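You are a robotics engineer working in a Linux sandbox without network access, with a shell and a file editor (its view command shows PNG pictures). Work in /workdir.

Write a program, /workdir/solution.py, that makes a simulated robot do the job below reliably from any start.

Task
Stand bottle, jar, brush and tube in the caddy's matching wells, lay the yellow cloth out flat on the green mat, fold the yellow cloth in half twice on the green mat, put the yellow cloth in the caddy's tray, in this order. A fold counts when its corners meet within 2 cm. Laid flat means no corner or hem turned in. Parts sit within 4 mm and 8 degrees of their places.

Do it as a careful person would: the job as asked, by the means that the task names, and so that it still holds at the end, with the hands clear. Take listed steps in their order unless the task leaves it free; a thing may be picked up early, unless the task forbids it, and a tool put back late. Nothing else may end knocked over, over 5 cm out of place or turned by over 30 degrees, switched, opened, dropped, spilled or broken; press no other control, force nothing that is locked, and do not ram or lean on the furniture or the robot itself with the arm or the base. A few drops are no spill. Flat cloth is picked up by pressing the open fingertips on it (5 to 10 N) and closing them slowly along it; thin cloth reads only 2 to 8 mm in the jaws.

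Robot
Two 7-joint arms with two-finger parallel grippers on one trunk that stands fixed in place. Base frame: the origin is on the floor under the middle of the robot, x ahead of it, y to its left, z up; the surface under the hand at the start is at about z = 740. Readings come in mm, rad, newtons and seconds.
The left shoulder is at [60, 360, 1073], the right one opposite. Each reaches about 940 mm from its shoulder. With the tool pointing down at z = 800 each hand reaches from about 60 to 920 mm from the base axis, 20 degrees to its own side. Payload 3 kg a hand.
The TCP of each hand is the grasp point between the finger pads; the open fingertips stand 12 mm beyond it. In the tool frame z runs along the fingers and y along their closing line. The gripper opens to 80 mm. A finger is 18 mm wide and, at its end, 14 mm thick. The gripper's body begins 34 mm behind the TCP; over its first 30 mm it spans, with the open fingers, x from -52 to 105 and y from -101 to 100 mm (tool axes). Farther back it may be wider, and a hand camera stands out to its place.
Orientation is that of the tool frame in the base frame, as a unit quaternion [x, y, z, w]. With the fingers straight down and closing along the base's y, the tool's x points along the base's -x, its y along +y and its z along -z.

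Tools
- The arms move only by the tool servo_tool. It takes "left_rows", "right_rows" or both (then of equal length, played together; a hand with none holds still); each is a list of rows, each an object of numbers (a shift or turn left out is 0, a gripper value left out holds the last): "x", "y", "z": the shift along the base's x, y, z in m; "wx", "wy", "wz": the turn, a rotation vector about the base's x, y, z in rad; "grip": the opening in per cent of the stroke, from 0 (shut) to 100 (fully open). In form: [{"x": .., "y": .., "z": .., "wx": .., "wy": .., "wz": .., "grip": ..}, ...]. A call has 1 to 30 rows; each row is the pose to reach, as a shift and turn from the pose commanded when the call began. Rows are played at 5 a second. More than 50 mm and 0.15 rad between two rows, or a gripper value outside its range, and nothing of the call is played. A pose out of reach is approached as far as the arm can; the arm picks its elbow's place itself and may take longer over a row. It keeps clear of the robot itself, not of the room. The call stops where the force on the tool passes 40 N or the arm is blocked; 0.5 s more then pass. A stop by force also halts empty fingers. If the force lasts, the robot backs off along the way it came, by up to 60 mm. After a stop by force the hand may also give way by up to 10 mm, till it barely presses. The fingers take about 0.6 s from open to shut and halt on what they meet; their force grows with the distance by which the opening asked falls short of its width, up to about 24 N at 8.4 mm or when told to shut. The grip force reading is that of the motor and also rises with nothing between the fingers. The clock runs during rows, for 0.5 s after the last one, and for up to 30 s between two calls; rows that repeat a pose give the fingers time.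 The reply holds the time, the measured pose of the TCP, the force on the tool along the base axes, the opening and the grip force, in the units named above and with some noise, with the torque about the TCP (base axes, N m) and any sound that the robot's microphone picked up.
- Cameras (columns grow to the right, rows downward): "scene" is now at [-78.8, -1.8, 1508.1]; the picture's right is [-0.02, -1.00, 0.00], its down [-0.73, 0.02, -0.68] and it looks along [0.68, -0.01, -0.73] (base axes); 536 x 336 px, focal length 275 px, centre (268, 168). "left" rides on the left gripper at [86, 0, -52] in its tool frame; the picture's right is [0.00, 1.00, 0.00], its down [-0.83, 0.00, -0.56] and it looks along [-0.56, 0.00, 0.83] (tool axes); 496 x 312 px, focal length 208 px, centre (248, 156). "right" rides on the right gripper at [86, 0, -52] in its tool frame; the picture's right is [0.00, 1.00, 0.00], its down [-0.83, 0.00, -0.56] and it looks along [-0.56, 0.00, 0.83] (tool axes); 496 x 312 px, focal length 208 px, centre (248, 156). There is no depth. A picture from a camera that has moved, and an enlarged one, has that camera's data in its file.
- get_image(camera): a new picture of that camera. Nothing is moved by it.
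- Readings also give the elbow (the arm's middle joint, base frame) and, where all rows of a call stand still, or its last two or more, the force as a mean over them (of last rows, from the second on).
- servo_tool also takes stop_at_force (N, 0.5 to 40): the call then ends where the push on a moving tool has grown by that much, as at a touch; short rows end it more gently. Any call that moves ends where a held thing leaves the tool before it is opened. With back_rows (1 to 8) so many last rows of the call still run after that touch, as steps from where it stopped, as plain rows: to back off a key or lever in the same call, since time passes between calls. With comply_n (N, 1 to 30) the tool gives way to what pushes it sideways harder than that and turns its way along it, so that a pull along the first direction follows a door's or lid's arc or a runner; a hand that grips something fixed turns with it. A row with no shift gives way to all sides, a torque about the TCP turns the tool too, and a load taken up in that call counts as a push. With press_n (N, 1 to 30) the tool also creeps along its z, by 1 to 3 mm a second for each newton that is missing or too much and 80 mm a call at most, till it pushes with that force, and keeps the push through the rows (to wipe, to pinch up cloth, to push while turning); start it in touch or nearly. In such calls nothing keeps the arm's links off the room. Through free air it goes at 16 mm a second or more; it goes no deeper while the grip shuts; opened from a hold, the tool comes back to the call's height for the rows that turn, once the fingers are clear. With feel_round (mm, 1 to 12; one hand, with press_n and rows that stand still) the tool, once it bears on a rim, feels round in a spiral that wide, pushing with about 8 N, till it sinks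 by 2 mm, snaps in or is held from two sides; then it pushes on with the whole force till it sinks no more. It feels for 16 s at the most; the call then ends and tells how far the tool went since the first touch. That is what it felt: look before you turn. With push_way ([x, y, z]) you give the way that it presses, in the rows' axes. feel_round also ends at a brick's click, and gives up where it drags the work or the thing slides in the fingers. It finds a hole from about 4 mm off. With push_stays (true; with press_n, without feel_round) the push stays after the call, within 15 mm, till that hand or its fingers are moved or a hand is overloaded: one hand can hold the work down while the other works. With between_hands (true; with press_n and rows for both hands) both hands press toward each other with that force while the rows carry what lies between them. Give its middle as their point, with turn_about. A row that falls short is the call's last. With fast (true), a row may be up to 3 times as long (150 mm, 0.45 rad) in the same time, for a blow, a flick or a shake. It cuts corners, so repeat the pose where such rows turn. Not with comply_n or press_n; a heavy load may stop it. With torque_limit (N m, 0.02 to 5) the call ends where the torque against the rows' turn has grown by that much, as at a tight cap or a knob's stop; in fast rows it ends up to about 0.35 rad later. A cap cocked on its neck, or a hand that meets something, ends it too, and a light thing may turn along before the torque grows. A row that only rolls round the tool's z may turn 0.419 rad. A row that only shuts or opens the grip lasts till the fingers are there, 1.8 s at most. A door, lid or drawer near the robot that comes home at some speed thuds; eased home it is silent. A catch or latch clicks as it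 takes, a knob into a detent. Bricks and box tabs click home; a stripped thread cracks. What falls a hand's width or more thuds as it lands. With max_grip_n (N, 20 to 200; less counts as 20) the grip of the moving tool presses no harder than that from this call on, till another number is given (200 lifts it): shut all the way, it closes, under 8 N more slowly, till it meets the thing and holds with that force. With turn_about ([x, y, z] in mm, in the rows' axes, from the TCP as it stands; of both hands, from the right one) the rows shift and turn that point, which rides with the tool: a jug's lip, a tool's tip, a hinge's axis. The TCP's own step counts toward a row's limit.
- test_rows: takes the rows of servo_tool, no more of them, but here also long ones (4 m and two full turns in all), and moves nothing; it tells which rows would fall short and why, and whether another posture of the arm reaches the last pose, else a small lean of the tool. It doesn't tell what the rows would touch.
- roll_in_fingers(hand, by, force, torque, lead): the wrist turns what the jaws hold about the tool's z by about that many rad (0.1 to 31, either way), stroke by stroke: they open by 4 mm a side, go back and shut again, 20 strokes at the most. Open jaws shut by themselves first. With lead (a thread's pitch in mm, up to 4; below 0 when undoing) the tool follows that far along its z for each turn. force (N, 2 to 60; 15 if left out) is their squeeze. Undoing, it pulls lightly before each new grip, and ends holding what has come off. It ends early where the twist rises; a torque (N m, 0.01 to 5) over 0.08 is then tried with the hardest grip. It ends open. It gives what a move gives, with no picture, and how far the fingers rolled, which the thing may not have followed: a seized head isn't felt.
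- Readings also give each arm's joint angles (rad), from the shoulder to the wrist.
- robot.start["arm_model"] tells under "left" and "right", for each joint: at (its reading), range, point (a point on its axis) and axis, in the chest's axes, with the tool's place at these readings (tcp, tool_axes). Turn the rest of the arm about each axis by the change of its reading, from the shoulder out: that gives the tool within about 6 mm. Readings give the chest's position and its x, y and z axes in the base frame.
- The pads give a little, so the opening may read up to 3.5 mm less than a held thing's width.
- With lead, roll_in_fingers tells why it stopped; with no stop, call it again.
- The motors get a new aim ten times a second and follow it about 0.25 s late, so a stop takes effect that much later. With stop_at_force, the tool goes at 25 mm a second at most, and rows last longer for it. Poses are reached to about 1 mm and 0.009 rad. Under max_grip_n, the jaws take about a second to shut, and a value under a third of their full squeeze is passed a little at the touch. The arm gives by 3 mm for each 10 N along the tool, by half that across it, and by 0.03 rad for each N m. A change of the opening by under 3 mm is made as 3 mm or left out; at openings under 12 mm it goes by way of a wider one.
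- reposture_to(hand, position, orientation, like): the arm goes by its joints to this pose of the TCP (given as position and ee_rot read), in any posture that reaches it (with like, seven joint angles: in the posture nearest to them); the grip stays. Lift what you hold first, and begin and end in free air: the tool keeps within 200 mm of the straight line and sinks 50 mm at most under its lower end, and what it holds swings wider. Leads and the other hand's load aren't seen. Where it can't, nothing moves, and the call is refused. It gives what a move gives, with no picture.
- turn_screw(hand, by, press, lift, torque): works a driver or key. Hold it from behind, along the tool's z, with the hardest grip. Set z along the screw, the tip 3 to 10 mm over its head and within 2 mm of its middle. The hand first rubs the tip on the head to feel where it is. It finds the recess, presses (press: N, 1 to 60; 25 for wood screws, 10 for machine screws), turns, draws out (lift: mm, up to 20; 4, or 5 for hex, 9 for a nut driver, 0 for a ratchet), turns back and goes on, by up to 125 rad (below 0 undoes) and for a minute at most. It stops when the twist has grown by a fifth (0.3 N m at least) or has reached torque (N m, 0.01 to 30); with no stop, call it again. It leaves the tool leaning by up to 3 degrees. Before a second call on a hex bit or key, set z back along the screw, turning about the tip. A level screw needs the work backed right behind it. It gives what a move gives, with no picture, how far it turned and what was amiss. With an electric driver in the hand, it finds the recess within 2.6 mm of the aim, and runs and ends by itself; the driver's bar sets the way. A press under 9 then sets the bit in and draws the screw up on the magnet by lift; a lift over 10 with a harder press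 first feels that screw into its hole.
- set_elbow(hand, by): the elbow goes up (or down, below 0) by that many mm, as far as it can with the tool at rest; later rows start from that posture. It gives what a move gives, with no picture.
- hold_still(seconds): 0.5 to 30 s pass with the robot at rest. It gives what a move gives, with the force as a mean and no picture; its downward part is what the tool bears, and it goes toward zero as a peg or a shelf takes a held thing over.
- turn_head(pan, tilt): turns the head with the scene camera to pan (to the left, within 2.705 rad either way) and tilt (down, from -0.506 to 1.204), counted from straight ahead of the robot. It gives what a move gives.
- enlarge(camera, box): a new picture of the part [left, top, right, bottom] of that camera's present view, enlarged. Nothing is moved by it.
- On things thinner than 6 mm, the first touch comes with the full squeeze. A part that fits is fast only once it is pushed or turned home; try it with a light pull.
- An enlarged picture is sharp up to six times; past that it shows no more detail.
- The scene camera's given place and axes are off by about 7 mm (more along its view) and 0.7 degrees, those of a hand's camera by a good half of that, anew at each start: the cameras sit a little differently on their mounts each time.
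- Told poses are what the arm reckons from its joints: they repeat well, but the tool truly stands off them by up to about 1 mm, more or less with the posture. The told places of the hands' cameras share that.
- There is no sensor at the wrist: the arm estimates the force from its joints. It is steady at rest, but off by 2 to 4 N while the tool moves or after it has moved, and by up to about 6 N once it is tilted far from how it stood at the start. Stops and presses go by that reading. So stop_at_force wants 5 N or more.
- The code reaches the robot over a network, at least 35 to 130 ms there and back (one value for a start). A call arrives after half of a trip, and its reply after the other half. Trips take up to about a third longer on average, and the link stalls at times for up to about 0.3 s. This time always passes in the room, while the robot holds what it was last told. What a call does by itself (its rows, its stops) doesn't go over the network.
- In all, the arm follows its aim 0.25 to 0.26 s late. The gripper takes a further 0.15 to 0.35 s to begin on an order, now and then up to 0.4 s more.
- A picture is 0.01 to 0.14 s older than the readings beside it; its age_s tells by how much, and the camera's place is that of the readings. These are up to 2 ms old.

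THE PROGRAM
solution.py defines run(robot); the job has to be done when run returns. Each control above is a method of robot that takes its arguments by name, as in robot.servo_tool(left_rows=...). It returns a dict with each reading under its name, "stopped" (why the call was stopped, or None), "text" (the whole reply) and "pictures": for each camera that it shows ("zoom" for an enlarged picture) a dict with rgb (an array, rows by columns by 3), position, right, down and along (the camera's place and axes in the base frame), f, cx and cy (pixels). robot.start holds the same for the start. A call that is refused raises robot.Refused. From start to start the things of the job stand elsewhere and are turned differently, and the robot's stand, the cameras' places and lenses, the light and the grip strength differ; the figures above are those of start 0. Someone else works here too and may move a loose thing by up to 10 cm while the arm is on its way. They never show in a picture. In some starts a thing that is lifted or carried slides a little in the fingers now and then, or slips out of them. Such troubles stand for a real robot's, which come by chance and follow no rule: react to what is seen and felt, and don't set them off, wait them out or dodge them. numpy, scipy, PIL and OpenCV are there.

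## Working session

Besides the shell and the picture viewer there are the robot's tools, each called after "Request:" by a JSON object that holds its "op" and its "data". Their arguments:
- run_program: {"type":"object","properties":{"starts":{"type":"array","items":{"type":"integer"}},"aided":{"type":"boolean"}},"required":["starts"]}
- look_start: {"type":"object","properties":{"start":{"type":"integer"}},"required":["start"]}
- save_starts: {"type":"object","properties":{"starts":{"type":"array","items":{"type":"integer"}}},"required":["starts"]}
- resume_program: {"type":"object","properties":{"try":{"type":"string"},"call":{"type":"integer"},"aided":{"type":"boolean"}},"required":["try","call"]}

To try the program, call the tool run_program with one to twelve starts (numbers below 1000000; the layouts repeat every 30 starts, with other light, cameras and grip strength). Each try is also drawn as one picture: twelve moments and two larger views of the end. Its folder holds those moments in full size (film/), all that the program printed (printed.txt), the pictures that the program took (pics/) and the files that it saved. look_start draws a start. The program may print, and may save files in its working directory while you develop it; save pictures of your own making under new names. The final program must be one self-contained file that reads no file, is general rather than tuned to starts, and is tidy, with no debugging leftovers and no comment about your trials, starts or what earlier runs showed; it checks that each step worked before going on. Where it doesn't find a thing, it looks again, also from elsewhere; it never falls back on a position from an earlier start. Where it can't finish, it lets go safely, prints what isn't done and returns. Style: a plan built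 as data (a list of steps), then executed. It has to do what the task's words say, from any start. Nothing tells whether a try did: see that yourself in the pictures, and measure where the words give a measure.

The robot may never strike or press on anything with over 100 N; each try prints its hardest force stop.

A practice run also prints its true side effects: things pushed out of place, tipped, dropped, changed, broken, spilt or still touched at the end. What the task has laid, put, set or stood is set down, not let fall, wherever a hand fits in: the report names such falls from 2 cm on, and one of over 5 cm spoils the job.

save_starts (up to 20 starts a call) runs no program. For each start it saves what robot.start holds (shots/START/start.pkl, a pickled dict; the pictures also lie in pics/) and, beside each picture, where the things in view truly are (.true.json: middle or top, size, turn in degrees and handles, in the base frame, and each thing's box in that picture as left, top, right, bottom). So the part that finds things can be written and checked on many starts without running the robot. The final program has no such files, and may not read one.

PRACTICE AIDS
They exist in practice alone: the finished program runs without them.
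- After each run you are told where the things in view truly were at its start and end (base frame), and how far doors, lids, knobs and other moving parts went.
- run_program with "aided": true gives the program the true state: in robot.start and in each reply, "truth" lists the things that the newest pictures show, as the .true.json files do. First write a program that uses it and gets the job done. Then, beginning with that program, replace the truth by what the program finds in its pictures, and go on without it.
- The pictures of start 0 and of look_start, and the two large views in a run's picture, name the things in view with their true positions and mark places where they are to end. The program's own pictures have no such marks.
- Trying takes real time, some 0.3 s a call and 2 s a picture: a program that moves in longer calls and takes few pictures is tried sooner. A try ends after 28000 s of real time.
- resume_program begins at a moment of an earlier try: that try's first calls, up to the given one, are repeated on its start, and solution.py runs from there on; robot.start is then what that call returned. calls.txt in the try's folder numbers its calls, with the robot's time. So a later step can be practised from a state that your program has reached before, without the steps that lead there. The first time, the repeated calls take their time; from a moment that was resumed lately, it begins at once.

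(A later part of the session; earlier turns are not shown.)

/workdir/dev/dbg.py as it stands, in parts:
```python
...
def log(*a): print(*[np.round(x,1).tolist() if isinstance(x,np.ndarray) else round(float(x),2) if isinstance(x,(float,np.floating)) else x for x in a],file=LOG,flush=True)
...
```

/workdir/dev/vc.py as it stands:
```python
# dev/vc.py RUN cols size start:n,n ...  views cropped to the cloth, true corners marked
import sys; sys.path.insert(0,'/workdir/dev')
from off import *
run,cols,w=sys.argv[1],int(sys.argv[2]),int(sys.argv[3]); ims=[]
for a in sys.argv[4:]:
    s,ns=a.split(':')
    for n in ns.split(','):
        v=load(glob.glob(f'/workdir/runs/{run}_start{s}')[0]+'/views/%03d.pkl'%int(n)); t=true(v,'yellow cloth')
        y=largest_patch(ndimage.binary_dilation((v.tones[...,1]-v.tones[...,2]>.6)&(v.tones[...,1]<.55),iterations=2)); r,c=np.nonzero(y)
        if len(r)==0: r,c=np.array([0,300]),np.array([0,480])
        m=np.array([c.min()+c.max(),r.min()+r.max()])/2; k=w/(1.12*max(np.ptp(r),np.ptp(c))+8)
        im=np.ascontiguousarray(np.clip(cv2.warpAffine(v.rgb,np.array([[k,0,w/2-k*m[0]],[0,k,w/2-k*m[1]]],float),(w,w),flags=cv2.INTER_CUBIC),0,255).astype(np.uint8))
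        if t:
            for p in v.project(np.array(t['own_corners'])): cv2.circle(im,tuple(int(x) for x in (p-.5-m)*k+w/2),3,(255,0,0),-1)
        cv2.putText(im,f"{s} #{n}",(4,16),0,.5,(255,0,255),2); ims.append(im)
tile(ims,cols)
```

```bash
cd /workdir && python dev/lay.py 040; python dev/lay.py 039; python dev/lay.py 038
```

```text
0: SPREAD [#24:616] NEAR [#31:834 a^25] =FLAT@168
     SPREAD [#48:674 c^142 d_29] NEAR [#55:817 c_34] ib id **40N@350.9 [#59:804 c_33] FLIP [#65:541 b^34] ib [#68:550] NEAR [#75:846] =FLAT@451
     SPREAD [#88:501 b^77 c^67 d^64] SPREAD [#101:671 a_26 c^164 d_20] NEAR !an_arm_fell_short_of_i [#107:699 a_14 d_46] NEAR [#114:761 a_23 d_31] ia ib id [#119:850] =FLAT@776
    
1: SPREAD [#27:601 a^19 c_58 d^16] NEAR [#36:852] =FLAT@205
     SPREAD [#49:742 b^28 c_85] SPREAD [#62:622] NEAR [#69:851 c_30] FLIP [#77:553] ib [#80:557] NEAR [#87:877] =FLAT@538
     SPREAD [#100:540] NEAR [#109:838] =FLAT@680
     SPREAD [#124:662 c_189 d^28]
2: SPREAD [#24:453] NEAR [#33:848 d^15] =FLAT@193
     SPREAD [#46:689 b_52 c_144 d^18] NEAR [#53:821 c^15 d^23] SIDE [#62:821 a^27 c_27] ia id [#66:859 a^17] SIDE !the_cloth_lies_out_of_ [#68:860 a^18] NEAR !the_cloth_lies_out_of_ [#70:859 a^18] NEAR !the_cloth_lies_out_of_ [#72:860 a^18] NEAR !the_cloth_lies_out_of_ [#74:858 a^17] NEAR [#81:783 a^28 c_41] ia id [#85:838 c^23] FLIP !the_cloth_lies_out_of_ [#87:839 c^24] NEAR !the_cloth_lies_out_of_ [#89:838 c^23] SPREAD [#102:669 b^17 c_192 d^20] NEAR [#109:732 b^31 c^131] ib id [#113:743 b^17 c_106] FLIP [#119:498 b^33] ia ib [#123:493 b^34] NEAR !the_cloth_lies_out_of_ [#125:493 b^34 c^99 d^91]
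3: SPREAD [#24:566] NEAR [#33:805 a^33] ia id [#36:801 a^33] FLIP !the_cloth_lies_out_of_ [#38:800 a^33] NEAR !the_cloth_lies_out_of_ [#40:799 a^33] NEAR !the_cloth_lies_out_of_ [#42:800 a^33] NEAR !the_cloth_lies_out_of_ [#44:801 a^33] NEAR !the_cloth_lies_out_of_ [#46:800 a^33] NEAR !the_cloth_lies_out_of_ [#48:801 a^33] NEAR !the_cloth_lies_out_of_ [#50:800 a^33] NEAR !the_cloth_lies_out_of_ [#52:801 a^33] SPREAD [#67:497 a^14 b^37 c^39] NEAR [#74:761 d_34] ib id [#78:840] SIDE [#85:851] =FLAT@488
     SPREAD [#99:637 c^62 d_61] NEAR [#106:781 c_39 d^53] ib id [#110:848 d^28] =FLAT@666
     SPREAD [#124:579 a^17 c_78 d^42]
4: SPREAD [#28:596] NEAR [#35:854] =FLAT@189
     SPREAD [#48:564 a_44 c^94 d_36] SPREAD [#62:387] NEAR !the_cloth_lies_out_of_ [#64:387] NEAR !the_cloth_lies_out_of_ [#66:387] NEAR !the_cloth_lies_out_of_ [#68:387] NEAR !the_cloth_lies_out_of_ [#70:387] NEAR !the_cloth_lies_out_of_ [#72:388] NEAR !the_cloth_lies_out_of_ [#74:386] NEAR !the_cloth_lies_out_of_ [#76:386] NEAR !the_cloth_lies_out_of_ [#78:387] SPREAD [#91:621 a^35 b^25 c_65 d_15] SPREAD [#106:551] SPREAD [#119:691 b^25 c^122 d_60] NEAR [#128:798 b_19 d_63]
5: SPREAD !a_tip_of_the_cloth_lie [#16:303] SPREAD [#31:388] NEAR [#38:841] =FLAT@233
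     SPREAD [#51:605 b_45 c_141] NEAR [#58:674 b_15 c_86] ia ib id [#63:663 c_88] FLIP [#69:446] ia [#72:439] NEAR [#81:684 b^41] ia ib id [#86:680 b^51] SIDE [#95:837] =FLAT@630
     SPREAD [#110:679 b^25 c_70 d^15] NEAR [#119:803 c_61]
7: SPREAD [#26:697 c_136] NEAR [#35:814 c_44] FLIP [#43:503 b^25] ia ib [#46:504] NEAR [#53:770 c^30] ia ib id [#58:762] SIDE [#65:777 a_16 b_21 c^19] ia id [#69:769 a_28 b_28 c^19] FLIP [#75:502 b_15] ib [#78:504] NEAR [#85:834] =FLAT@545
     SPREAD [#98:483] NEAR [#107:634 b^21 c_105] ia ib id [#111:701 b_27 c_87] FLIP [#119:491 b^15] ia ib [#123:500 b^66] NEAR !the_cloth_lies_out_of_ [#125:501 b^62 c^105 d^109]
8: SPREAD !a_tip_of_the_cloth_lie [#22:616 c_118 d^29] NEAR [#29:861] =FLAT@165
     SPREAD [#42:578 a_44 b^45 c_56 d_14] NEAR [#49:646 a_35 d_97] ia id [#53:664 a_31 d_103] FLIP !the_cloth_lies_out_of_ [#55:664 a_31 d_103] NEAR !the_cloth_lies_out_of_ [#57:663 a_31 d_103] NEAR !the_cloth_lies_out_of_ [#59:664 a_31 d_103] NEAR !the_cloth_lies_out_of_ [#61:664 a_31 d_103] NEAR !the_cloth_lies_out_of_ [#63:664 a_31 d_103] NEAR !the_cloth_lies_out_of_ [#65:664 a_31 d_103] NEAR !the_cloth_lies_out_of_ [#67:663 a_31 d_103] NEAR !the_cloth_lies_out_of_ [#69:664 a_31 d_103] SPREAD [#84:563] SPREAD [#97:540] NEAR [#104:847 c^23] =FLAT@639
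     SPREAD [#117:661 b^19 c^139 d_54] NEAR [#124:822 d_35]
9: SPREAD [#24:509] NEAR [#31:844] =FLAT@169
     SPREAD [#46:569 a^30 b_16 c^58 d_25] NEAR [#53:739 a^27 d_32] ia ib id [#58:777 d_34] FLIP !the_cloth_lies_out_of_ [#60:776 d_34] NEAR !the_cloth_lies_out_of_ [#62:778 d_34] NEAR !the_cloth_lies_out_of_ [#64:776 d_34] NEAR !the_cloth_lies_out_of_ [#66:777 d_34] NEAR !the_cloth_lies_out_of_ [#68:777 d_34] NEAR !the_cloth_lies_out_of_ [#70:777 d_34] NEAR !the_cloth_lies_out_of_ [#72:777 d_34] NEAR !the_cloth_lies_out_of_ [#74:777 d_34] SPREAD [#89:570 a^16 b^57 c^28 d^46] NEAR [#96:764 a^35 d^23] ia ib [#100:790 a^37] FLIP [#108:527] ia ib [#111:531] NEAR !the_cloth_lies_out_of_ [#115:531 c^90 d^110] NEAR !the_cloth_lies_out_of_ [#119:531 c^89 d^109] NEAR !the_cloth_lies_out_of_ [#123:531 c^89 d^109] NEAR !the_cloth_lies_out_of_ [#127:531 c^89 d^109] NEAR !the_cloth_lies_out_of_ [#131:531 c^89 d^109] NEAR !the_cloth_lies_out_of_ [#135:531 c^89 d^109] NEAR !the_cloth_lies_out_of_ [#139:531 c^89 d^110]
13: SPREAD [#24:622] NEAR [#31:721 a_21 c_37 d_86] ia ib id [#36:737 a_31 c^15 d_37] FLIP [#42:495 a^30] ia ib [#46:484 a^31] NEAR !the_cloth_lies_out_of_ [#50:484 a^31 c^100 d^102] NEAR !the_cloth_lies_out_of_ [#54:483 a^31 c^100 d^101] NEAR !the_cloth_lies_out_of_ [#56:483 a^31 c^100 d^101] NEAR !the_cloth_lies_out_of_ [#60:484 a^31 c^101 d^101] NEAR !the_cloth_lies_out_of_ [#64:483 a^31 c^100 d^101] NEAR !the_cloth_lies_out_of_ [#68:483 a^31 c^100 d^101] NEAR !the_cloth_lies_out_of_ [#72:484 a^31 c^100 d^101] SPREAD [#87:508 a^39 c^99 d^80] NEAR [#94:649 a^42 d^83] ia ib id [#99:649 a^39 d^87] FLIP !the_cloth_lies_out_of_ [#103:649 a^40 d^87] NEAR !the_cloth_lies_out_of_ [#107:648 a^39 d^87] NEAR !the_cloth_lies_out_of_ [#111:649 a^39 d^87] NEAR [#118:834 a^25] ia [#121:850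] =FLAT@695
     SPREAD [#138:642]
17: SPREAD [#24:496] NEAR [#31:753 a_49 b_18] ia ib [#35:816 a^28] FLIP [#43:507 a^26] ia ib [#47:504 a^26] NEAR [#56:830 d_50] id [#58:829 d_50] SIDE [#67:821] ia id [#70:846] SIDE !the_cloth_lies_out_of_ [#72:846] NEAR !the_cloth_lies_out_of_ [#74:847] NEAR !the_cloth_lies_out_of_ [#76:846] NEAR !the_cloth_lies_out_of_ [#78:845] NEAR !the_cloth_lies_out_of_ [#80:847] SPREAD !a_tip_of_the_cloth_lie [#89:288] SPREAD [#102:389] SPREAD !a_tip_of_the_cloth_lie [#111:295] SPREAD [#126:742 d^18]
24: SPREAD [#26:587] NEAR [#35:848] =FLAT@192
     SPREAD [#48:648 c_115 d^34] NEAR [#55:771 c^69] ib id [#58:776 c^64] FLIP [#64:560] ia ib [#67:551] NEAR !the_cloth_lies_out_of_ [#71:551 c^87 d^118] NEAR !the_cloth_lies_out_of_ [#75:551 c^88 d^118] NEAR !the_cloth_lies_out_of_ [#79:551 c^87 d^119] NEAR !the_cloth_lies_out_of_ [#83:552 c^87 d^119] NEAR !the_cloth_lies_out_of_ [#87:551 c^88 d^118] NEAR !the_cloth_lies_out_of_ [#91:551 c^87 d^119] NEAR !the_cloth_lies_out_of_ [#95:551 c^87 d^118] SPREAD [#108:501 b_28 c^27 d_54] NEAR [#115:751 d^74] id [#118:783 d^71] FLIP [#124:489 a^44] ia ib [#128:482 a^44] NEAR !the_cloth_lies_out_of_ [#130:482 a^44 c^101 d_109] NEAR !the_cloth_lies_out_of_ [#132:482 a^44 c^101 d_108] NEAR !the_cloth_lies_out_of_ [#134:482 a^44 c^101 d_109] NEAR !the_cloth_lies_out_of_ [#136:482 a^44 c^101 d_108] NEAR !the_cloth_lies_out_of_ [#138:482 a^44 c^101 d_109] NEAR !the_cloth_lies_out_of_ [#140:482 a^44 c^101 d_109]
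0: LAY SPREAD !an_arm_fell_short_of_i [#26:227] LAY SPREAD [#39:354] LAY NEAR [#48:384]
1: LAY SPREAD [#26:641 a_54 b_15 c_102 d_42] LAY SPREAD [#39:605 a^101 c_72 d_100] LAY SPREAD [#54:453]
2: LAY SPREAD [#24:378] LAY SPREAD !a_tip_of_the_cloth_lie [#33:50] LAY SPREAD !the_cloth_could_not_be [#39:50]
3: LAY SPREAD [#24:494] LAY NEAR [#31:835] i3 i0 i1 **40N@214.4 [#36:792 b^20] OVER [#42:705 c^50 d^54] i3 i0 !a_part_of_the_cloth_li i1 [#46:688 a_17 b_15 c^66 d_18] SIDE [#53:839] i3 i0 i1 [#58:783]
4: LAY SPREAD !a_tip_of_the_cloth_lie [#20:586 a^41 c^103 d^58] LAY NEAR [#29:858] i3 i0 !a_part_of_the_cloth_li i1 [#33:802 b^17] OVER [#39:732 c^36 d^77] i3 i0 !a_part_of_the_cloth_li i1 **40N@254.9 [#43:698] SIDE [#50:760 a^41] i3 i0 i1 **40N@340.7 [#55:809]
5: LAY SPREAD [#24:328] LAY SPREAD [#39:607 b_53 d^14] LAY SPREAD [#52:604 a_36 b_24 c^107 d_30]
7: LAY SPREAD [#26:445] LAY SPREAD [#39:537 a^17 b_34 c_49 d_23] LAY NEAR [#46:782 d^21] i3 i0 i1 [#51:803] OVER [#57:618 a^161 c^38 d^66] i3 i0 !a_part_of_the_cloth_li i1 [#61:542] SIDE !the_cloth_is_no_longer [#65:542] i3 !the_cloth_has_no_four_ i0 !the_cloth_has_no_four_ i1 !the_cloth_has_no_four_ [#67:542]
8: LAY SPREAD [#24:510] LAY NEAR [#33:830] i3 i0 i1 [#38:800] OVER [#44:697 c^62 d^63] i3 i0 !a_part_of_the_cloth_li i1 **40N@294.5 [#48:754 a^16 b_14 c^18] SIDE [#55:846] i3 i0 !an_arm_fell_short_of_i i1 [#59:790]
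9: LAY SPREAD [#28:712] LAY NEAR !the_cloth_lies_out_of_ [#30:711] i3 !the_cloth_has_no_four_ i0 !the_cloth_has_no_four_ i1 !the_cloth_has_no_four_ [#32:711] OVER !the_cloth_lies_out_of_ [#34:712] i3 !the_cloth_has_no_four_ i0 !the_cloth_has_no_four_ i1 !the_cloth_has_no_four_ [#36:713] SIDE [#45:810 d_72] i3 i0 i1 [#50:781 d_74]
13: LAY SPREAD [#24:514] LAY NEAR [#35:723 b_31 c_82] i3 i0 !a_part_of_the_cloth_li i1 [#39:707 b_24 c_99] OVER [#45:614 b^40 c^73 d^43] i3 !a_part_of_the_cloth_li i0 i1 [#49:611 a_23 c^83 d^60] SIDE [#56:662 a^30 c_14 d^78] i3 i0 !a_part_of_the_cloth_li i1 **40N@397.3 [#60:678 a^18 d^27]
17: LAY SPREAD [#24:505] LAY NEAR [#31:736 a^30 d_36] i3 i0 !a_part_of_the_cloth_li i1 [#35:723 a^30 d^16] OVER [#41:593 a^40 c^63 d^34] i3 i0 !a_part_of_the_cloth_li i1 [#45:748 c^119 d_24] SIDE [#56:729 d_24] i3 i0 i1 [#61:798 b^15]
24: LAY SPREAD !a_tip_of_the_cloth_lie [#20:541 a_17 c^118 d^61] LAY SPREAD [#33:564 c_48 d^37] LAY NEAR [#40:709 b_40 c^20 d^21] i3 i0 !a_part_of_the_cloth_li i1 [#44:750 b_29] OVER [#50:696 c^71 d^49] i3 i0 i1 [#55:737 c^59 d_32] SIDE [#62:853] i3 i0 i1 [#67:815]
0: SPREAD [#44:611] NEAR [#51:753 a_26 d^38] SIDE [#58:752 a^28 b^42] SIDE [#67:765 b^21 c^34] SIDE !stopped_in_row_14_(rig [#74:179] SPREAD [#89:606 a^28 b^30 c_83 d^22] SPREAD [#102:562] NEAR [#109:763 a^20 c_43 d_50] SIDE [#116:721 b^14 d^45] NEAR [#125:656 a_44 d_86] NEAR [#134:700 a_35 d_75] SIDE [#141:719 a^74 b_38] TURN [#148:545 a^20 c_68 d_95] SPREAD [#165:582] NEAR [#172:851 c^42] SIDE [#181:856 d^41] NEAR [#188:852 d^38] NEAR [#195:854 d^40] NEAR [#204:852 d^39]
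1: SPREAD [#44:519] NEAR [#53:822 a_19 b_20] SIDE [#60:800] SIDE [#69:851 c^14] =FLAT@439
     =FOLD1@478
     SPREAD !a_tip_of_the_cloth_lie [#100:209] SPREAD [#115:448] SPREAD [#130:466] NEAR [#137:746 a_33 c_28 d^48] TURN [#144:578 b_46 c_134 d^23] SPREAD [#159:658 b^26 c_139] NEAR !the_cloth_lies_out_of_ [#163:659 b^23 c_141] SIDE [#172:856 d_36] NEAR [#179:853 d_14] NEAR [#186:857] NEAR [#193:854] NEAR [#200:833] TURN [#207:629 b^17 c_117 d_22]
2: !stopped_in_row_11_(lef RAISE !the_jar_does_not_stand [#48:194] SPREAD [#61:398] SPREAD [#76:620 b_26 c_75 d^37] NEAR [#85:768 b_15 c_50 d_15] SIDE [#92:822 c_54 d^14] SIDE [#99:799 a^24 d_37] SIDE [#108:779 a^16 c_15] SIDE !an_arm_fell_short_of_i [#113:778 c_18] SIDE [#120:691 b_32 c^31 d_39] TURN [#127:539] NEAR [#134:740 b^22 c_15 d^37] NEAR [#141:817 a^34 c_14 d^45] TURN [#148:665 b_22 c_70] NEAR [#155:717 b_27 c_103 d_30] SIDE [#162:835 a_21] TURN [#169:693 b_29 c_84 d^15] TURN [#176:544 a_38 b_51 c^113 d^24] SPREAD [#190:542] NEAR [#197:785 a_21 c_16 d_35]
3: SPREAD [#45:584] NEAR [#54:826] =FLAT@356
     =FOLD1@400
     SPREAD !a_tip_of_the_cloth_lie [#83:225] SPREAD [#97:625 a_39 b_21 c_120] SPREAD [#112:566] NEAR [#119:702 a^52 d_28] TURN [#126:609 b^32 c_112 d^50] NEAR [#135:721 b^19 c_77 d_59] NEAR [#142:703 b^14 c_86 d_67] NEAR [#149:701 b^21 c_85 d_72] NEAR [#156:703 b^22 c_80 d_57] TURN [#163:528 a^23 b^45 c_91 d^37] SPREAD [#176:525 a^19 b^41 c^103] SPREAD [#190:422] NEAR [#199:720]
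4: !stopped_in_row_7_(left SPREAD [#49:360] SPREAD [#62:401] SPREAD !a_tip_of_the_cloth_lie [#71:246] SPREAD !the_cloth_slipped_out_ [#79:195] SPREAD !an_arm_fell_short_of_i [#86:172] SPREAD [#99:597 b^42 c_78 d^21] NEAR [#108:669 b^15 c_122] SIDE [#115:749 c^14 d^43] NEAR [#122:755 d^37] NEAR [#129:716 d^63] NEAR [#136:712 d^87] NEAR [#143:769 d^43] TURN [#150:613 b^23 c^83 d^14] NEAR [#157:738 b^33 c^47 d^15] SIDE [#164:744 a^14 d^45] NEAR [#171:747 a^20 d^34] NEAR [#178:698 a^24 d^62] NEAR [#185:770 a^27 d^39] NEAR [#192:736 a^16 d^55] TURN [#199:656 b^22 c^96] NEAR [#206:728 b^24 c_41 d^18]
5: SPREAD [#44:435] NEAR [#53:754 a^19 d_48] TURN [#62:665 b_19 c_92] NEAR [#71:851] =FLAT@429
     =FOLD1@469
     SPREAD [#104:603 b_38 c_104] SPREAD [#121:647 b_28 c_96] NEAR [#128:718 a_27 d^23] NEAR [#135:764 a_28 d^22] NEAR [#142:752 a_22 d_34] NEAR [#149:779 a_15 d^29] SIDE [#156:775 d_18] NEAR [#163:814] TURN [#170:617 a^27 b_33 c^104] NEAR !an_arm_fell_short_of_i [#178:194] SPREAD !a_tip_of_the_cloth_lie [#187:167] SPREAD [#205:518 b_28 c_65 d^31]
7: !stopped_in_row_7_(left SPREAD [#49:476] NEAR [#56:825] =FLAT@359
     =FOLD1@398
     =FOLD2@442
     SPREAD [#102:647 a_24 b_14 c_120] NEAR [#111:814 c^35] SIDE [#120:825] =FLAT@711
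     =FOLD1@752
     =FOLD2@796
     =TRAY@846
     SPREAD [#171:578 a^22 b_22 c^123 d_22] SPREAD [#186:514 a_23 b_33 c_150 d^53] NEAR [#193:670 a_14 b_26 d^61] SIDE [#200:715 a^67 b_15 c^30] TURN [#207:537 a_22 b_60 c^110 d^58] NEAR [#214:629 a_17 b_34 c_102 d^30]
8: SPREAD [#44:490] NEAR [#51:751 a^17 d_55] NEAR [#58:741 a^15 d_81] NEAR [#65:762 a^20 d_66] NEAR [#72:727 a^22 d_71] SIDE [#79:651 a_58 b^32] NEAR [#86:686 a_68 b^31] TURN [#93:510] NEAR [#100:642 a^26 b_44 d_76] SIDE [#107:634 a^65 b^38 d_32] NEAR [#114:652 a_57 b_28 d_55] NEAR [#121:619 a_64 b_41 d_55] NEAR !stopped_in_row_6_(righ [#128:151] SPREAD [#143:523 a^38 b_81 c^47 d_98] SPREAD [#156:511] SPREAD **40N@1094.0 [#169:526 a_57 b^15 c_48 d^34] SPREAD **40N@1191.6 [#182:446] SPREAD !a_tip_of_the_cloth_lie [#191:288]
9: SPREAD [#47:591] NEAR [#56:844] =FLAT@358
     =FOLD1@398
     =FOLD2@440
     =TRAY@493
     SPREAD [#105:630 b^30 c_118 d^22] NEAR [#112:782 b^15 c_29] SIDE [#121:853] =FLAT@709
     =FOLD1@748
     =FOLD2@791
     =TRAY@845
     SPREAD !a_tip_of_the_cloth_lie [#156:153] SPREAD [#173:398] SPREAD [#186:562] NEAR [#193:752 a_23 b^16 c^26] SIDE !the_cloth_lies_out_of_ [#197:753 a_21 c^24] SIDE !the_cloth_lies_out_of_ [#201:753 a_22 b^14 c^23] SIDE !the_cloth_lies_out_of_ [#205:753 a_22 b^14 c^26] SIDE !the_cloth_lies_out_of_ [#209:752 a_21 b^15 c^26] SIDE !the_cloth_lies_out_of_ [#213:752 a_21 b^15 c^26] TURN [#220:653 b^61 c_129 d_17] SPREAD [#233:583 b^33 c_41 d^41]
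13: SPREAD [#44:557 a^17 c^106 d_63] NEAR [#53:822] SIDE [#60:841 b^17] SIDE [#69:804 c^22] SIDE [#78:860 d^24] =FLAT@528
     =FOLD1@568
     SPREAD [#111:637 b_24 c_137] NEAR [#118:840] SIDE [#125:825 d_19] NEAR [#132:853 d_18] NEAR [#141:798 c^39 d_24] NEAR [#150:801 c^35 d_24] NEAR [#157:838 d_20] TURN [#166:588 c^77 d_46] NEAR [#173:788 a^14 c_40 d_19] NEAR [#180:765 a_30 c_40 d^26] NEAR [#187:779 a^28 c_43 d^29] SIDE [#194:786 a_29 d_43] TURN [#201:561 a^31 b^15 c_75 d_20]
17: SPREAD [#44:548] NEAR [#51:841] =FLAT@322
     SPREAD [#76:640] NEAR [#85:842] =FLAT@517
     =FOLD1@555
     =FOLD2@597
     =TRAY@651
     SPREAD [#136:557 a_30 b^14 c^32 d_27] SPREAD [#149:595 a_45 c_95 d_23] NEAR !the_cloth_lies_out_of_ [#151:594 a_45 c_95 d_22] SIDE [#158:641 b_42 c_46 d^15] SIDE [#165:756 c_39] NEAR [#172:771 c_41] SIDE [#179:598 b^18 c^36 d_52] NEAR [#186:743 b^14 d_43] TURN [#193:579 a^15 c_89 d_24] NEAR !the_cloth_lies_out_of_ [#195:580 a^16 c_89 d_21] SIDE [#202:703 b^27 c_71 d_44] NEAR [#209:714 b^33 c^73 d_46] TURN [#216:479] SPREAD [#230:533 b^41 c^95 d_19]
24: SPREAD [#44:490] NEAR [#51:745 a^21 c_43 d^65] NEAR [#58:740 d^81] NEAR [#65:717 d_91] SIDE [#72:635 a_30 c^14 d_66] NEAR [#79:629 a^18 b^16 d_50] NEAR [#86:651 a_64 b^20 d_34] SPREAD [#99:477] SPREAD [#114:616 a_15 b_17 c_149 d^32] NEAR [#121:815 b_16] SIDE [#130:775 c_35 d^14] SIDE [#137:705 b_27 c_55 d_41] NEAR [#144:726 b_24 c_46 d_39] NEAR [#151:768 b^27 c_36 d_38] NEAR [#158:764 b^20 c_43 d_37] TURN [#165:683 a^21 b^32 c_91 d^16] NEAR [#172:701 a^60 b_18 c_55 d^28] SIDE [#179:697 a^32 b^14 c_41 d_34] NEAR [#186:733 a_26 c^19 d_39] NEAR [#193:809 a^16 b^15 d_33] NEAR [#200:836 a^15 d_25] TURN [#207:667 a^19 b^14 c_118 d^26]
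```

```bash
cd /workdir && cat > dev/tz.py <<'E'
import sys,re,glob,ast,numpy as np
out=[]
for run in sys.argv[1:]:
  for d in sorted(glob.glob(f'/workdir/runs/{run}_*')):
    seen=None
    for l in open(d+'/log.txt'):
        if 'TRUE survey' in l: tc=np.array(ast.literal_eval(re.search(r'\[\[.*\]\]',l)[0])); n=l.split()[2]; rest=l.split(']]')[1].split()
        elif l.startswith(' shape [') and int(l.split()[-1])>740:
            q=np.array(ast.literal_eval(re.search(r'\[\[.*?\]\]',l)[0])); D=np.linalg.norm(tc[:,None,:2]-q[None],axis=2)
            key=tuple((tc//6).ravel())
            if key==seen: continue
            seen=key
            for k in range(4):
                if 14<D[:,k].min()<80: out.append((int(tc[D[:,k].argmin(),2]),round(D[:,k].min())))
            if run=='040': print(d[-8:],n,rest,l.split()[-1],D.min(0).round())
print(np.bincount([max(o[0],0) for o in out]))
E
python dev/tz.py 038 040 | tail -70; grep -h "stroke " runs/040_start3/log.txt | head; sed -n 1,5p runs/040_start3/calls.txt
```

```text
0_start0 #31 ['0.94', '15.0'] 834 [25.  3.  4. 11.]
0_start0 #55 ['0.92', '28.0'] 817 [ 5. 11. 34. 14.]
0_start0 #59 ['0.9', '27.0'] 804 [ 4. 12. 33. 13.]
0_start0 #75 ['0.95', '15.0'] 846 [5. 7. 6. 8.]
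0_start0 #114 ['0.86', '29.0'] 761 [23.  1.  9. 31.]
0_start0 #119 ['0.96', '11.0'] 850 [4. 5. 5. 5.]
0_start1 #36 ['0.96', '16.0'] 852 [ 7.  4.  5. 13.]
0_start1 #49 ['0.82', '29.0'] 742 [ 2. 28. 86.  5.]
0_start1 #69 ['0.96', '23.0'] 851 [ 4.  5. 31. 10.]
0_start1 #87 ['0.98', '11.0'] 877 [ 0. 10.  3.  7.]
0_start1 #109 ['0.93', '13.0'] 838 [ 2.  6. 13.  5.]
_start13 #118 ['0.95', '20.0'] 834 [26.  4.  2.  9.]
_start13 #121 ['0.97', '10.0'] 850 [4. 6. 5. 6.]
_start17 #31 ['0.88', '29.0'] 753 [50. 18.  0.  9.]
_start17 #35 ['0.94', '17.0'] 816 [28.  5.  4. 11.]
_start17 #56 ['0.95', '14.0'] 830 [ 6.  3.  7. 51.]
_start17 #67 ['0.94', '15.0'] 821 [7. 9. 5. 2.]
_start17 #70 ['0.98', '8.0'] 846 [8. 6. 4. 3.]
_start17 #126 ['0.85', '28.0'] 742 [12.  6.  5. 18.]
0_start2 #33 ['0.96', '12.0'] 848 [ 6.  4.  8. 16.]
0_start2 #53 ['0.92', '21.0'] 821 [ 7.  8. 15. 23.]
0_start2 #62 ['0.93', '24.0'] 821 [27.  4. 28. 10.]
0_start2 #66 ['0.97', '24.0'] 859 [17.  2.  4. 10.]
0_start2 #81 ['0.87', '30.0'] 783 [28.  4. 42.  9.]
0_start2 #85 ['0.94', '21.0'] 838 [ 8.  4. 24.  7.]
0_start2 #113 ['0.82', '39.0'] 743 [  8.  17. 107.  12.]
_start24 #35 ['0.96', '11.0'] 848 [6. 6. 7. 8.]
_start24 #55 ['0.86', '36.0'] 771 [ 4.  8. 70. 12.]
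_start24 #58 ['0.88', '36.0'] 776 [ 6.  4. 65. 12.]
_start24 #115 ['0.84', '26.0'] 751 [12.  3.  4. 75.]
_start24 #118 ['0.87', '14.0'] 783 [ 9.  5.  4. 71.]
0_start3 #33 ['0.92', '14.0'] 805 [34.  8.  4.  7.]
0_start3 #36 ['0.92', '16.0'] 801 [33.  6.  6. 11.]
0_start3 #74 ['0.88', '28.0'] 761 [12. 13.  3. 34.]
0_start3 #78 ['0.96', '18.0'] 840 [ 4. 11.  3.  5.]
0_start3 #85 ['0.98', '14.0'] 851 [ 4.  7. 11.  6.]
0_start3 #106 ['0.88', '28.0'] 781 [ 5. 13. 40. 53.]
0_start3 #110 ['0.96', '24.0'] 848 [ 3.  1.  7. 29.]
0_start4 #35 ['0.97', '12.0'] 854 [4. 2. 5. 4.]
0_start4 #128 ['0.9', '18.0'] 798 [ 4. 20.  7. 64.]
0_start5 #38 ['0.97', '16.0'] 841 [10.  5.  4.  8.]
0_start5 #95 ['0.95', '18.0'] 837 [ 3. 11.  3. 12.]
0_start5 #119 ['0.92', '19.0'] 803 [ 5.  4. 62.  3.]
0_start7 #35 ['0.93', '27.0'] 814 [ 9.  7. 44.  7.]
0_start7 #53 ['0.89', '26.0'] 770 [ 6. 13. 30.  4.]
0_start7 #58 ['0.89', '33.0'] 762 [ 1. 13. 13.  9.]
0_start7 #65 ['0.9', '23.0'] 777 [16. 21. 20.  3.]
0_start7 #69 ['0.9', '21.0'] 769 [28. 29. 19.  8.]
0_start7 #85 ['0.95', '14.0'] 834 [6. 6. 7. 6.]
0_start8 #29 ['1.0', '11.0'] 861 [3. 8. 3. 4.]
0_start8 #104 ['0.95', '21.0'] 847 [ 8.  9. 24.  7.]
0_start8 #124 ['0.93', '17.0'] 822 [13. 11.  4. 35.]
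0_start9 #31 ['0.97', '11.0'] 844 [8. 6. 5. 2.]
0_start9 #58 ['0.89', '20.0'] 777 [ 4.  4.  3. 34.]
0_start9 #96 ['0.87', '27.0'] 764 [35.  5. 13. 23.]
0_start9 #100 ['0.9', '22.0'] 790 [38.  1. 12. 10.]
[ 0 69  8  6 10 11  7  3  1  2  1  4  7  3  4  3  3  3  6  0  1  1  0  1
  4  3]
 stroke left [-210.4, -96.6] 68 0.0 13.4
 stroke right [-15.8, -128.3] 54 0.0 13.8
 stroke left [-229.2, 50.6] 68 0.0 13.0
 stroke right [-0.8, -131.8] 52 0.0 13.8
 stroke left [-162.8, 57.0] 68 0.0 13.4
1 2.4 s servo_tool
2 2.4 s get_image
3 4.9 s servo_tool
4 5.0 s get_image
5 6.0 s servo_tool
```

```bash
cd /workdir && python dev/vc.py 040 4 330 3:33,106 17:31,35 9:53,96 2:62,81 13:118 24:55,115 7:53 && cat dev/off.py
```

```text
# offline helpers: from off import *
import glob,pickle,os,sys
_src=''.join(open(f).read() for f in sorted(glob.glob('/workdir/src/*.py')))
exec(_src)
np.set_printoptions(precision=1,suppress=True,linewidth=170)
def log(*a): pass
def load(f,white=None):
    p=pickle.load(open(f,'rb')); v=View(p,0,p.get('white',white)); v.hidden=p['hidden'].astype(np.float32); v.truth=p['truth']; v.state=p['state']; v.cam=p['cam']; return v
def true(v,name):
    for t in v.truth or []:
        if name in t['name']: return t
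def save(name,im): cv2.imwrite('/workdir/tmp/'+name+'.png',np.clip(im,0,255).astype(np.uint8)[...,::-1] if im.ndim==3 else np.clip(im,0,255).astype(np.uint8))
def tile(ims,cols,name='s',w=None):
    ims=[np.dstack([i]*3) if i.ndim==2 else i for i in ims]
    if w: ims=[cv2.resize(np.float32(i),(w,int(w*i.shape[0]/i.shape[1])),interpolation=cv2.INTER_AREA if w<i.shape[1] else cv2.INTER_CUBIC) for i in ims]
    H=max(i.shape[0] for i in ims); W=max(i.shape[1] for i in ims); out=np.zeros((H*-(-len(ims)//cols),W*cols,3))
    for k,i in enumerate(ims): out[k//cols*H:k//cols*H+i.shape[0],k%cols*W:k%cols*W+i.shape[1]]=i
    save(name,out)
```

View /workdir/tmp/s.png

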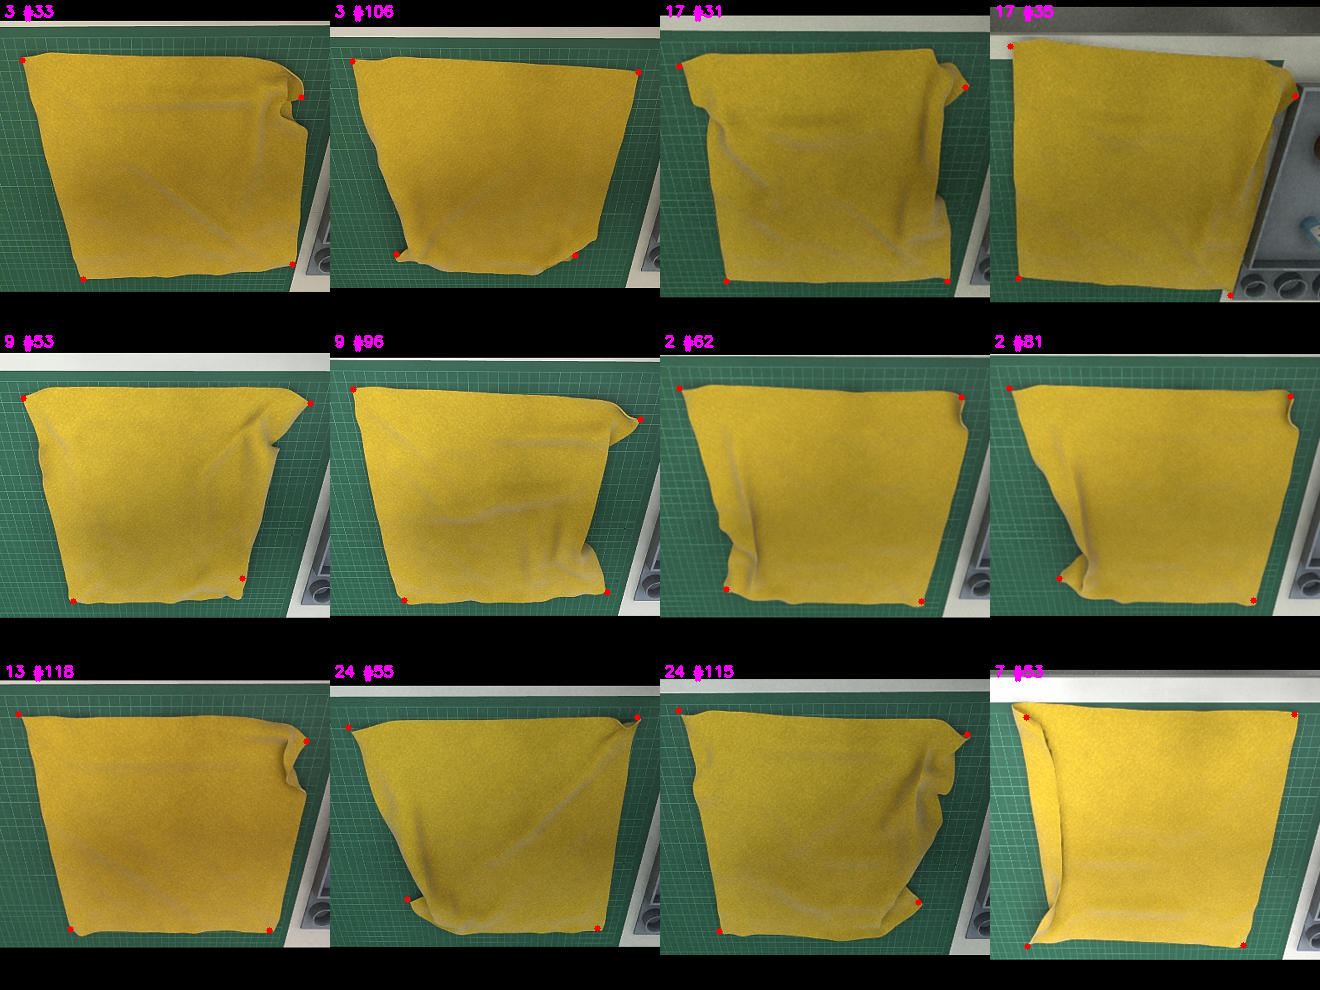

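```bash
cd /workdir && cat > dev/hand.py <<'E'
import sys,re,glob,ast,numpy as np
T=lambda l:np.array(ast.literal_eval(re.search(r'\[\[.*\]\]',l)[0]))
def face(c): c=c[:,:2]; return np.sign(sum(c[i,0]*c[(i+1)%4,1]-c[i,1]*c[(i+1)%4,0] for i in range(4))), abs(sum(c[i,0]*c[(i+1)%4,1]-c[i,1]*c[(i+1)%4,0] for i in range(4)))/200
for run in sys.argv[1:]:
  for d in sorted(glob.glob(f'/workdir/runs/{run}_*')):
    L=open(d+'/log.txt').read().splitlines(); acts=[i for i,l in enumerate(L) if l.startswith('ACT')]+[len(L)]
    for k,i in enumerate(acts[:-2]):
        if 'spread' in L[i] and 'near' in L[acts[k+1]]:
            pre=[l for l in L[:i] if 'TRUE survey' in l][-1]; seg=L[i:acts[k+1]]; seg2=L[acts[k+1]:acts[k+2]]
            if any('SETBACK' in l and 'check' not in l for l in seg+seg2[:30]): continue
            s1=[l for l in seg if 'TRUE survey' in l]; s2=[l for l in seg2 if 'TRUE survey' in l]
            if not s1 or not s2: continue
            a2=[l for l in seg2 if l.startswith(' shape')][0].split()[-1]; a1=[l for l in seg if l.startswith(' shape')][0].split()[-1]
            hang=[l for l in seg if 'TRUE hang' in l]
            p=[re.findall(r'\[(.*?)\].* w (\S+)',l)[0] for l in seg if l.startswith(' pinch') and 'OK' in l]
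            f0,A0=face(T(pre)); f2,_=face(T(s2[0]))
            print(d[-11:].split('/')[-1],'first' if k==0 else 'flat ' if A0>600 else 'other','same' if f0==f2 else 'flip',f2,'P',p[-3][0].replace(' ',''),'w',*[x[1] for x in p[-3:]],'hang z',sorted(T(hang[0])[:,2].tolist()) if hang else '',a1,a2,s2[0].split(']]')[1].split()[0],'FLAT' if any('DONE' in l for l in seg2) else '')
E
python dev/hand.py 036 038 040 | sort -k2,3 | cut -c1-140
```

```text
038_start0 first flip 1 P -48.0,-63.6 w 2.0 2.8 2.0 hang z [79, 144, 241, 410] 611 753 0.86 
038_start1 first flip 1 P -50.5,-62.0 w 1.8 2.6 1.8 hang z [66, 146, 234, 422] 519 822 0.93 
038_start13 first flip 1 P -48.0,-61.7 w 1.9 3.6 2.4 hang z [75, 150, 231, 424] 557 822 0.94 
038_start17 first flip 1 P -49.0,-61.1 w 2.1 2.4 2.4 hang z [81, 144, 241, 426] 548 841 0.97 FLAT
038_start24 first flip 1 P -46.9,-62.6 w 2.0 4.3 2.5 hang z [76, 145, 238, 419] 490 745 0.84 
038_start3 first flip 1 P -42.7,-64.5 w 2.2 2.6 1.9 hang z [65, 153, 243, 421] 584 826 0.93 FLAT
038_start5 first flip 1 P -49.3,-60.2 w 2.0 2.5 2.4 hang z [79, 146, 244, 427] 435 754 0.88 
038_start7 first flip 1 P -48.5,-60.6 w 2.0 2.9 2.0 hang z [79, 144, 248, 424] 476 825 0.95 FLAT
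038_start8 first flip 1 P -50.1,-62.2 w 2.0 2.4 2.0 hang z [75, 148, 246, 431] 490 751 0.86 
038_start9 first flip 1 P -44.2,-61.5 w 2.3 2.9 2.3 hang z [75, 151, 239, 415] 591 844 0.96 FLAT
040_start0 first flip 1 P -49.8,-65.4 w 2.0 3.6 1.8 hang z [75, 145, 242, 411] 616 834 0.94 FLAT
040_start1 first flip 1 P -47.0,-63.5 w 2.2 4.2 2.4 hang z [71, 176, 228, 434] 601 852 0.96 FLAT
040_start13 first flip 1 P -47.2,-61.5 w 1.9 2.9 1.9 hang z [78, 146, 239, 427] 622 721 0.81 
040_start17 first flip 1 P -49.1,-61.2 w 2.1 2.4 2.1 hang z [79, 145, 242, 426] 496 753 0.88 
040_start2 first flip 1 P -48.4,-63.7 w 2.0 2.3 2.3 hang z [76, 146, 245, 428] 453 848 0.96 FLAT
040_start24 first flip 1 P -46.8,-62.5 w 2.0 4.0 2.5 hang z [74, 145, 244, 423] 587 848 0.96 FLAT
040_start3 first flip 1 P -49.3,-62.4 w 1.9 2.1 1.9 hang z [80, 143, 240, 420] 566 805 0.92 
040_start4 first flip 1 P -49.7,-62.3 w 2.1 1.7 2.5 hang z [71, 147, 234, 424] 596 854 0.97 FLAT
040_start7 first flip 1 P -49.4,-61.4 w 2.1 2.2 2.2 hang z [75, 150, 243, 430] 697 814 0.93 
040_start9 first flip 1 P -50.7,-61.0 w 1.9 2.3 2.1 hang z [81, 147, 243, 429] 509 844 0.97 FLAT
040_start0 flat  flip -1 P -55.5,-155.9 w 2.0 2.6 2.6 hang z [82, 129, 250, 356] 674 817 0.92 
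040_start9 flat  flip -1 P -225.6,-143.1 w 2.1 1.9 2.1 hang z [75, 129, 237, 392] 570 764 0.87 
040_start1 flat  same -1 P -194.9,-159.1 w 2.2 3.8 2.4 hang z [89, 138, 254, 400] 540 838 0.93 FLAT
040_start2 flat  same 1 P -203.0,-164.3 w 2.3 1.7 2.3 hang z [73, 142, 231, 417] 689 821 0.92 
040_start2 flat  same 1 P -260.6,-162.5 w 2.3 2.0 2.6 hang z [83, 138, 239, 420] 669 732 0.81 
040_start24 flat  same 1 P -206.5,-158.4 w 2.0 2.0 2.3 hang z [63, 139, 236, 406] 648 771 0.86 
040_start3 flat  same 1 P -205.2,-135.6 w 2.2 10.2 2.4 hang z [101, 152, 233, 394] 637 781 0.88 
040_start3 flat  same 1 P -275.9,-177.3 w 1.9 2.2 2.6 hang z [62, 139, 234, 391] 497 761 0.88 
040_start5 flat  same -1 P -166.3,-164.9 w 2.5 2.2 2.8 hang z [61, 150, 246, 412] 605 674 0.77 
040_start5 flat  same 1 P -194.7,-154.6 w 1.9 2.3 2.3 hang z [79, 146, 237, 357] 679 803 0.92 
040_start7 flat  same 1 P -201.4,-161.7 w 1.8 3.6 2.5 hang z [63, 130, 227, 399] 483 634 0.73 
040_start8 flat  same -1 P -198.5,-150.3 w 1.9 2.2 1.9 hang z [82, 140, 238, 354] 578 646 0.74 
040_start8 flat  same -1 P -202.6,-156.8 w 1.9 2.0 2.4 hang z [76, 125, 242, 400] 661 822 0.93 
040_start9 flat  same 1 P -201.3,-164.3 w 1.9 3.6 2.3 hang z [58, 141, 219, 421] 569 739 0.85 
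038_start0 other flip -1 P -31.8,-167.7 w 2.4 2.4 2.2 hang z [85, 137, 240, 404] 562 763 0.86 
038_start0 other flip 1 P -247.9,-123.8 w 2.4 3.0 2.4 hang z [81, 128, 270, 392] 582 851 0.94 
038_start13 other flip -1 P -180.1,-163.7 w 2.6 1.9 1.9 hang z [115, 116, 346, 385] 637 840 0.96 
038_start17 other flip -1 P -80.9,-173.7 w 2.1 2.1 2.4 hang z [69, 132, 225, 368] 640 842 0.96 FLAT
038_start2 other flip 1 P -253.0,-112.2 w 2.0 2.0 2.6 hang z [69, 149, 235, 402] 542 785 0.89 
038_start3 other flip -1 P -21.2,-169.2 w 2.6 2.6 2.2 hang z [62, 129, 230, 386] 566 702 0.81 
038_start3 other flip 1 P -238.2,-87.4 w 1.9 1.9 2.6 hang z [103, 125, 253, 386] 422 720 0.82 
040_start5 other flip -1 P -194.7,-128.9 w 1.9 2.3 2.3 hang z [71, 127, 220, 407] 388 841 0.97 FLAT
040_start8 other flip -1 P -110.3,-174.3 w 2.4 2.6 2.4 hang z [61, 124, 226, 404] 540 847 0.95 FLAT
038_start1 other same -1 P -169.9,-135.6 w 2.0 2.4 10.8 hang z [92, 144, 254, 387] 466 746 0.83 
038_start2 other same -1 P -177.9,-159.9 w 2.3 2.3 2.3 hang z [72, 147, 213, 369] 620 768 0.86 
038_start24 other same 1 P -169.5,-151.0 w 2.3 2.3 2.3 hang z [106, 133, 276, 377] 616 815 0.92 
038_start4 other same 1 P -222.4,21.7 w 2.5 1.9 2.5 hang z [95, 117, 301, 351] 597 669 0.76 
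038_start5 other same 1 P -172.3,-161.5 w 2.2 2.6 2.6 hang z [76, 128, 228, 376] 647 718 0.84 
038_start7 other same -1 P -228.3,-80.8 w 2.1 2.1 2.4 hang z [135, 144, 253, 371] 514 670 0.77 
038_start7 other same 1 P -394.6,-98.1 w 2.0 2.4 2.2 hang z [118, 161, 255, 348] 647 814 0.94 
038_start9 other same 1 P -173.5,-149.4 w 1.9 3.6 1.9 hang z [74, 127, 232, 397] 562 752 0.86 
038_start9 other same 1 P -408.4,-121.6 w 2.1 2.5 1.7 hang z [141, 173, 276, 327] 630 782 0.91 
040_start1 other same 1 P -173.4,-160.3 w 2.4 3.6 2.2 hang z [89, 133, 249, 398] 622 851 0.96 
040_start13 other same -1 P -266.7,-173.7 w 1.9 2.4 2.4 hang z [194, 207, 257, 366] 508 649 0.75 
040_start24 other same -1 P -232.0,-156.4 w 2.2 1.4 3.4 hang z [65, 157, 220, 396] 501 751 0.84 
040_start4 other same -1 P -178.5,-169.4 w 1.9 2.3 2.9 hang z [93, 132, 237, 386] 691 798 0.9 
```

```bash
cd /workdir && python dev/vc.py 040 4 330 0:59,65,68,75 1:69,77,80,87 7:35,43,46,53 17:35,43,47,56; for s in 0 1 7 17; do grep -h -A0 "TRUE survey" runs/040_start$s/log.txt | egrep "#(65|77|43) "; done
```

```text
  TRUE survey #65 [[-245, -184, 5], [16, -112, 11], [13, -74, 3], [-272, -72, 8]] 0.61 17.0
  TRUE survey #77 [[8, -74, 9], [37, -132, 1], [-245, -178, 1], [-275, -74, 7]] 0.62 18.0
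  TRUE survey #43 [[-290, -156, 3], [-274, -78, 19], [-10, -58, 5], [-59, -143, 9]] 0.57 25.0
  TRUE survey #65 [[6, -177, 1], [-256, -146, 1], [-272, 115, 1], [11, 98, 12]] 0.9 23.0
  TRUE survey #43 [[-216, -164, 16], [-264, -47, 8], [12, -63, 9], [23, -138, 1]] 0.58 19.0
```

View /workdir/tmp/s.png

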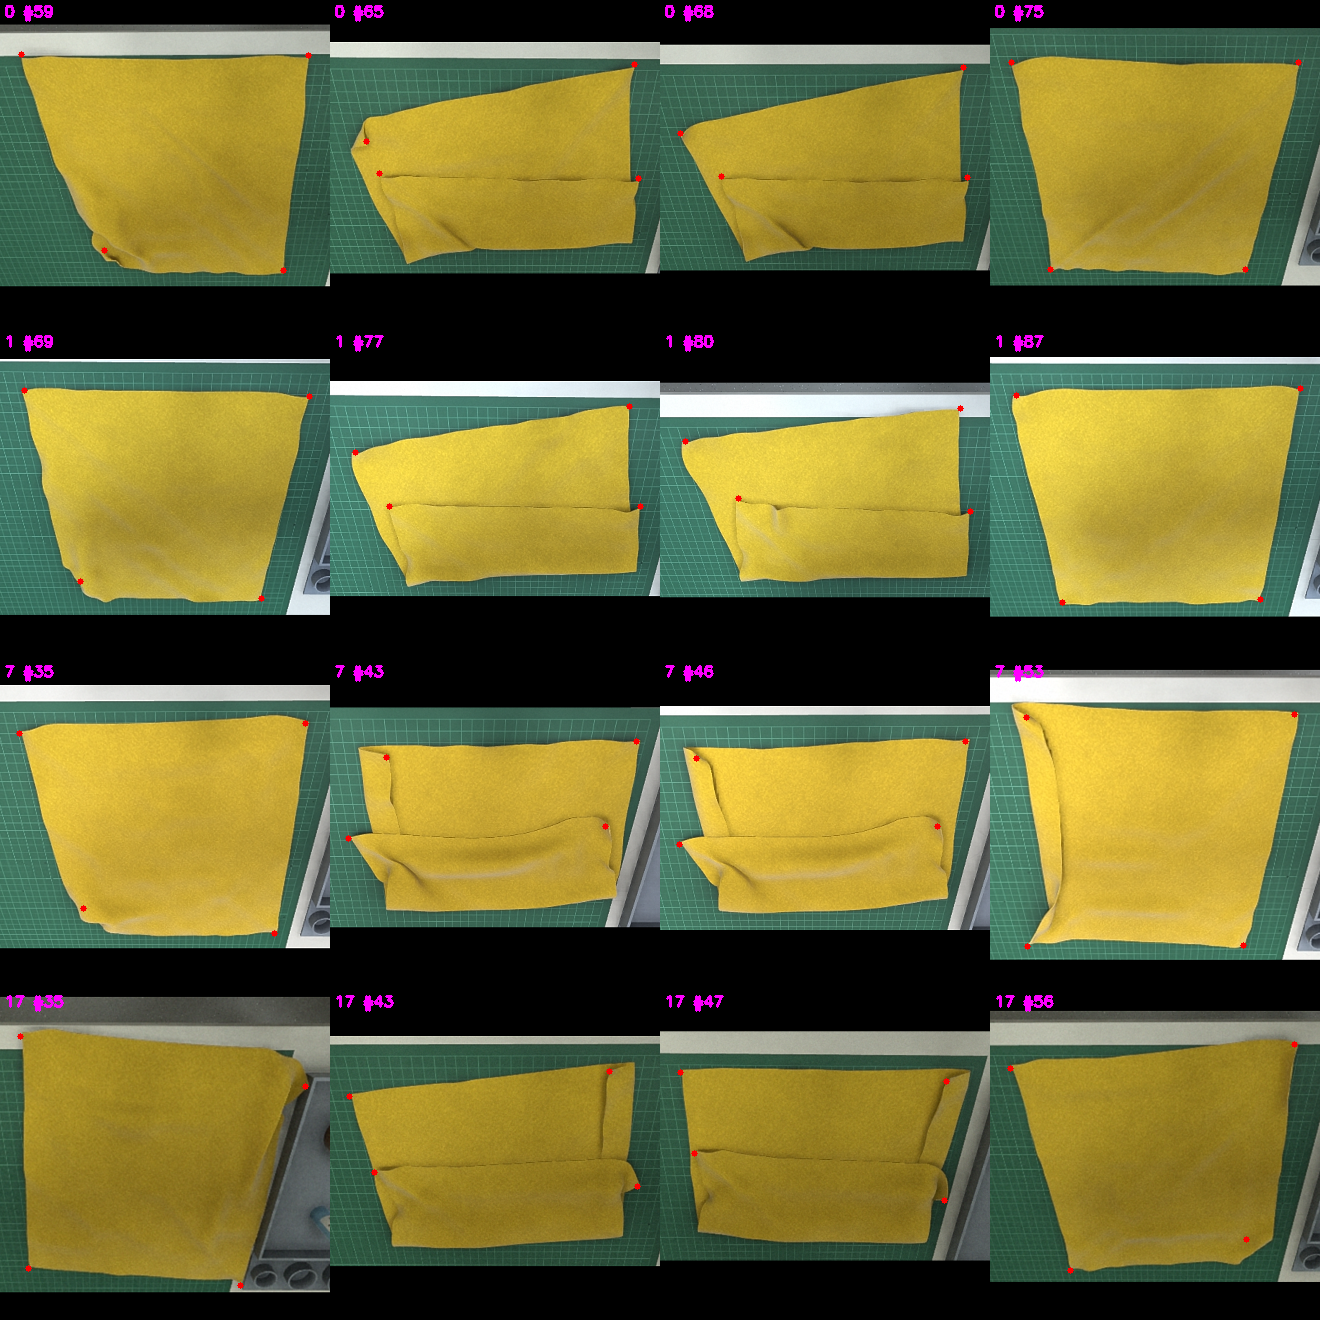

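```bash
cd /workdir && python dev/vc.py 038 4 330 0:44,51,102,109 1:44,53 13:44,53 24:44,51 5:44,53 8:44,51 2:190,197
```

```text
(no output)
```

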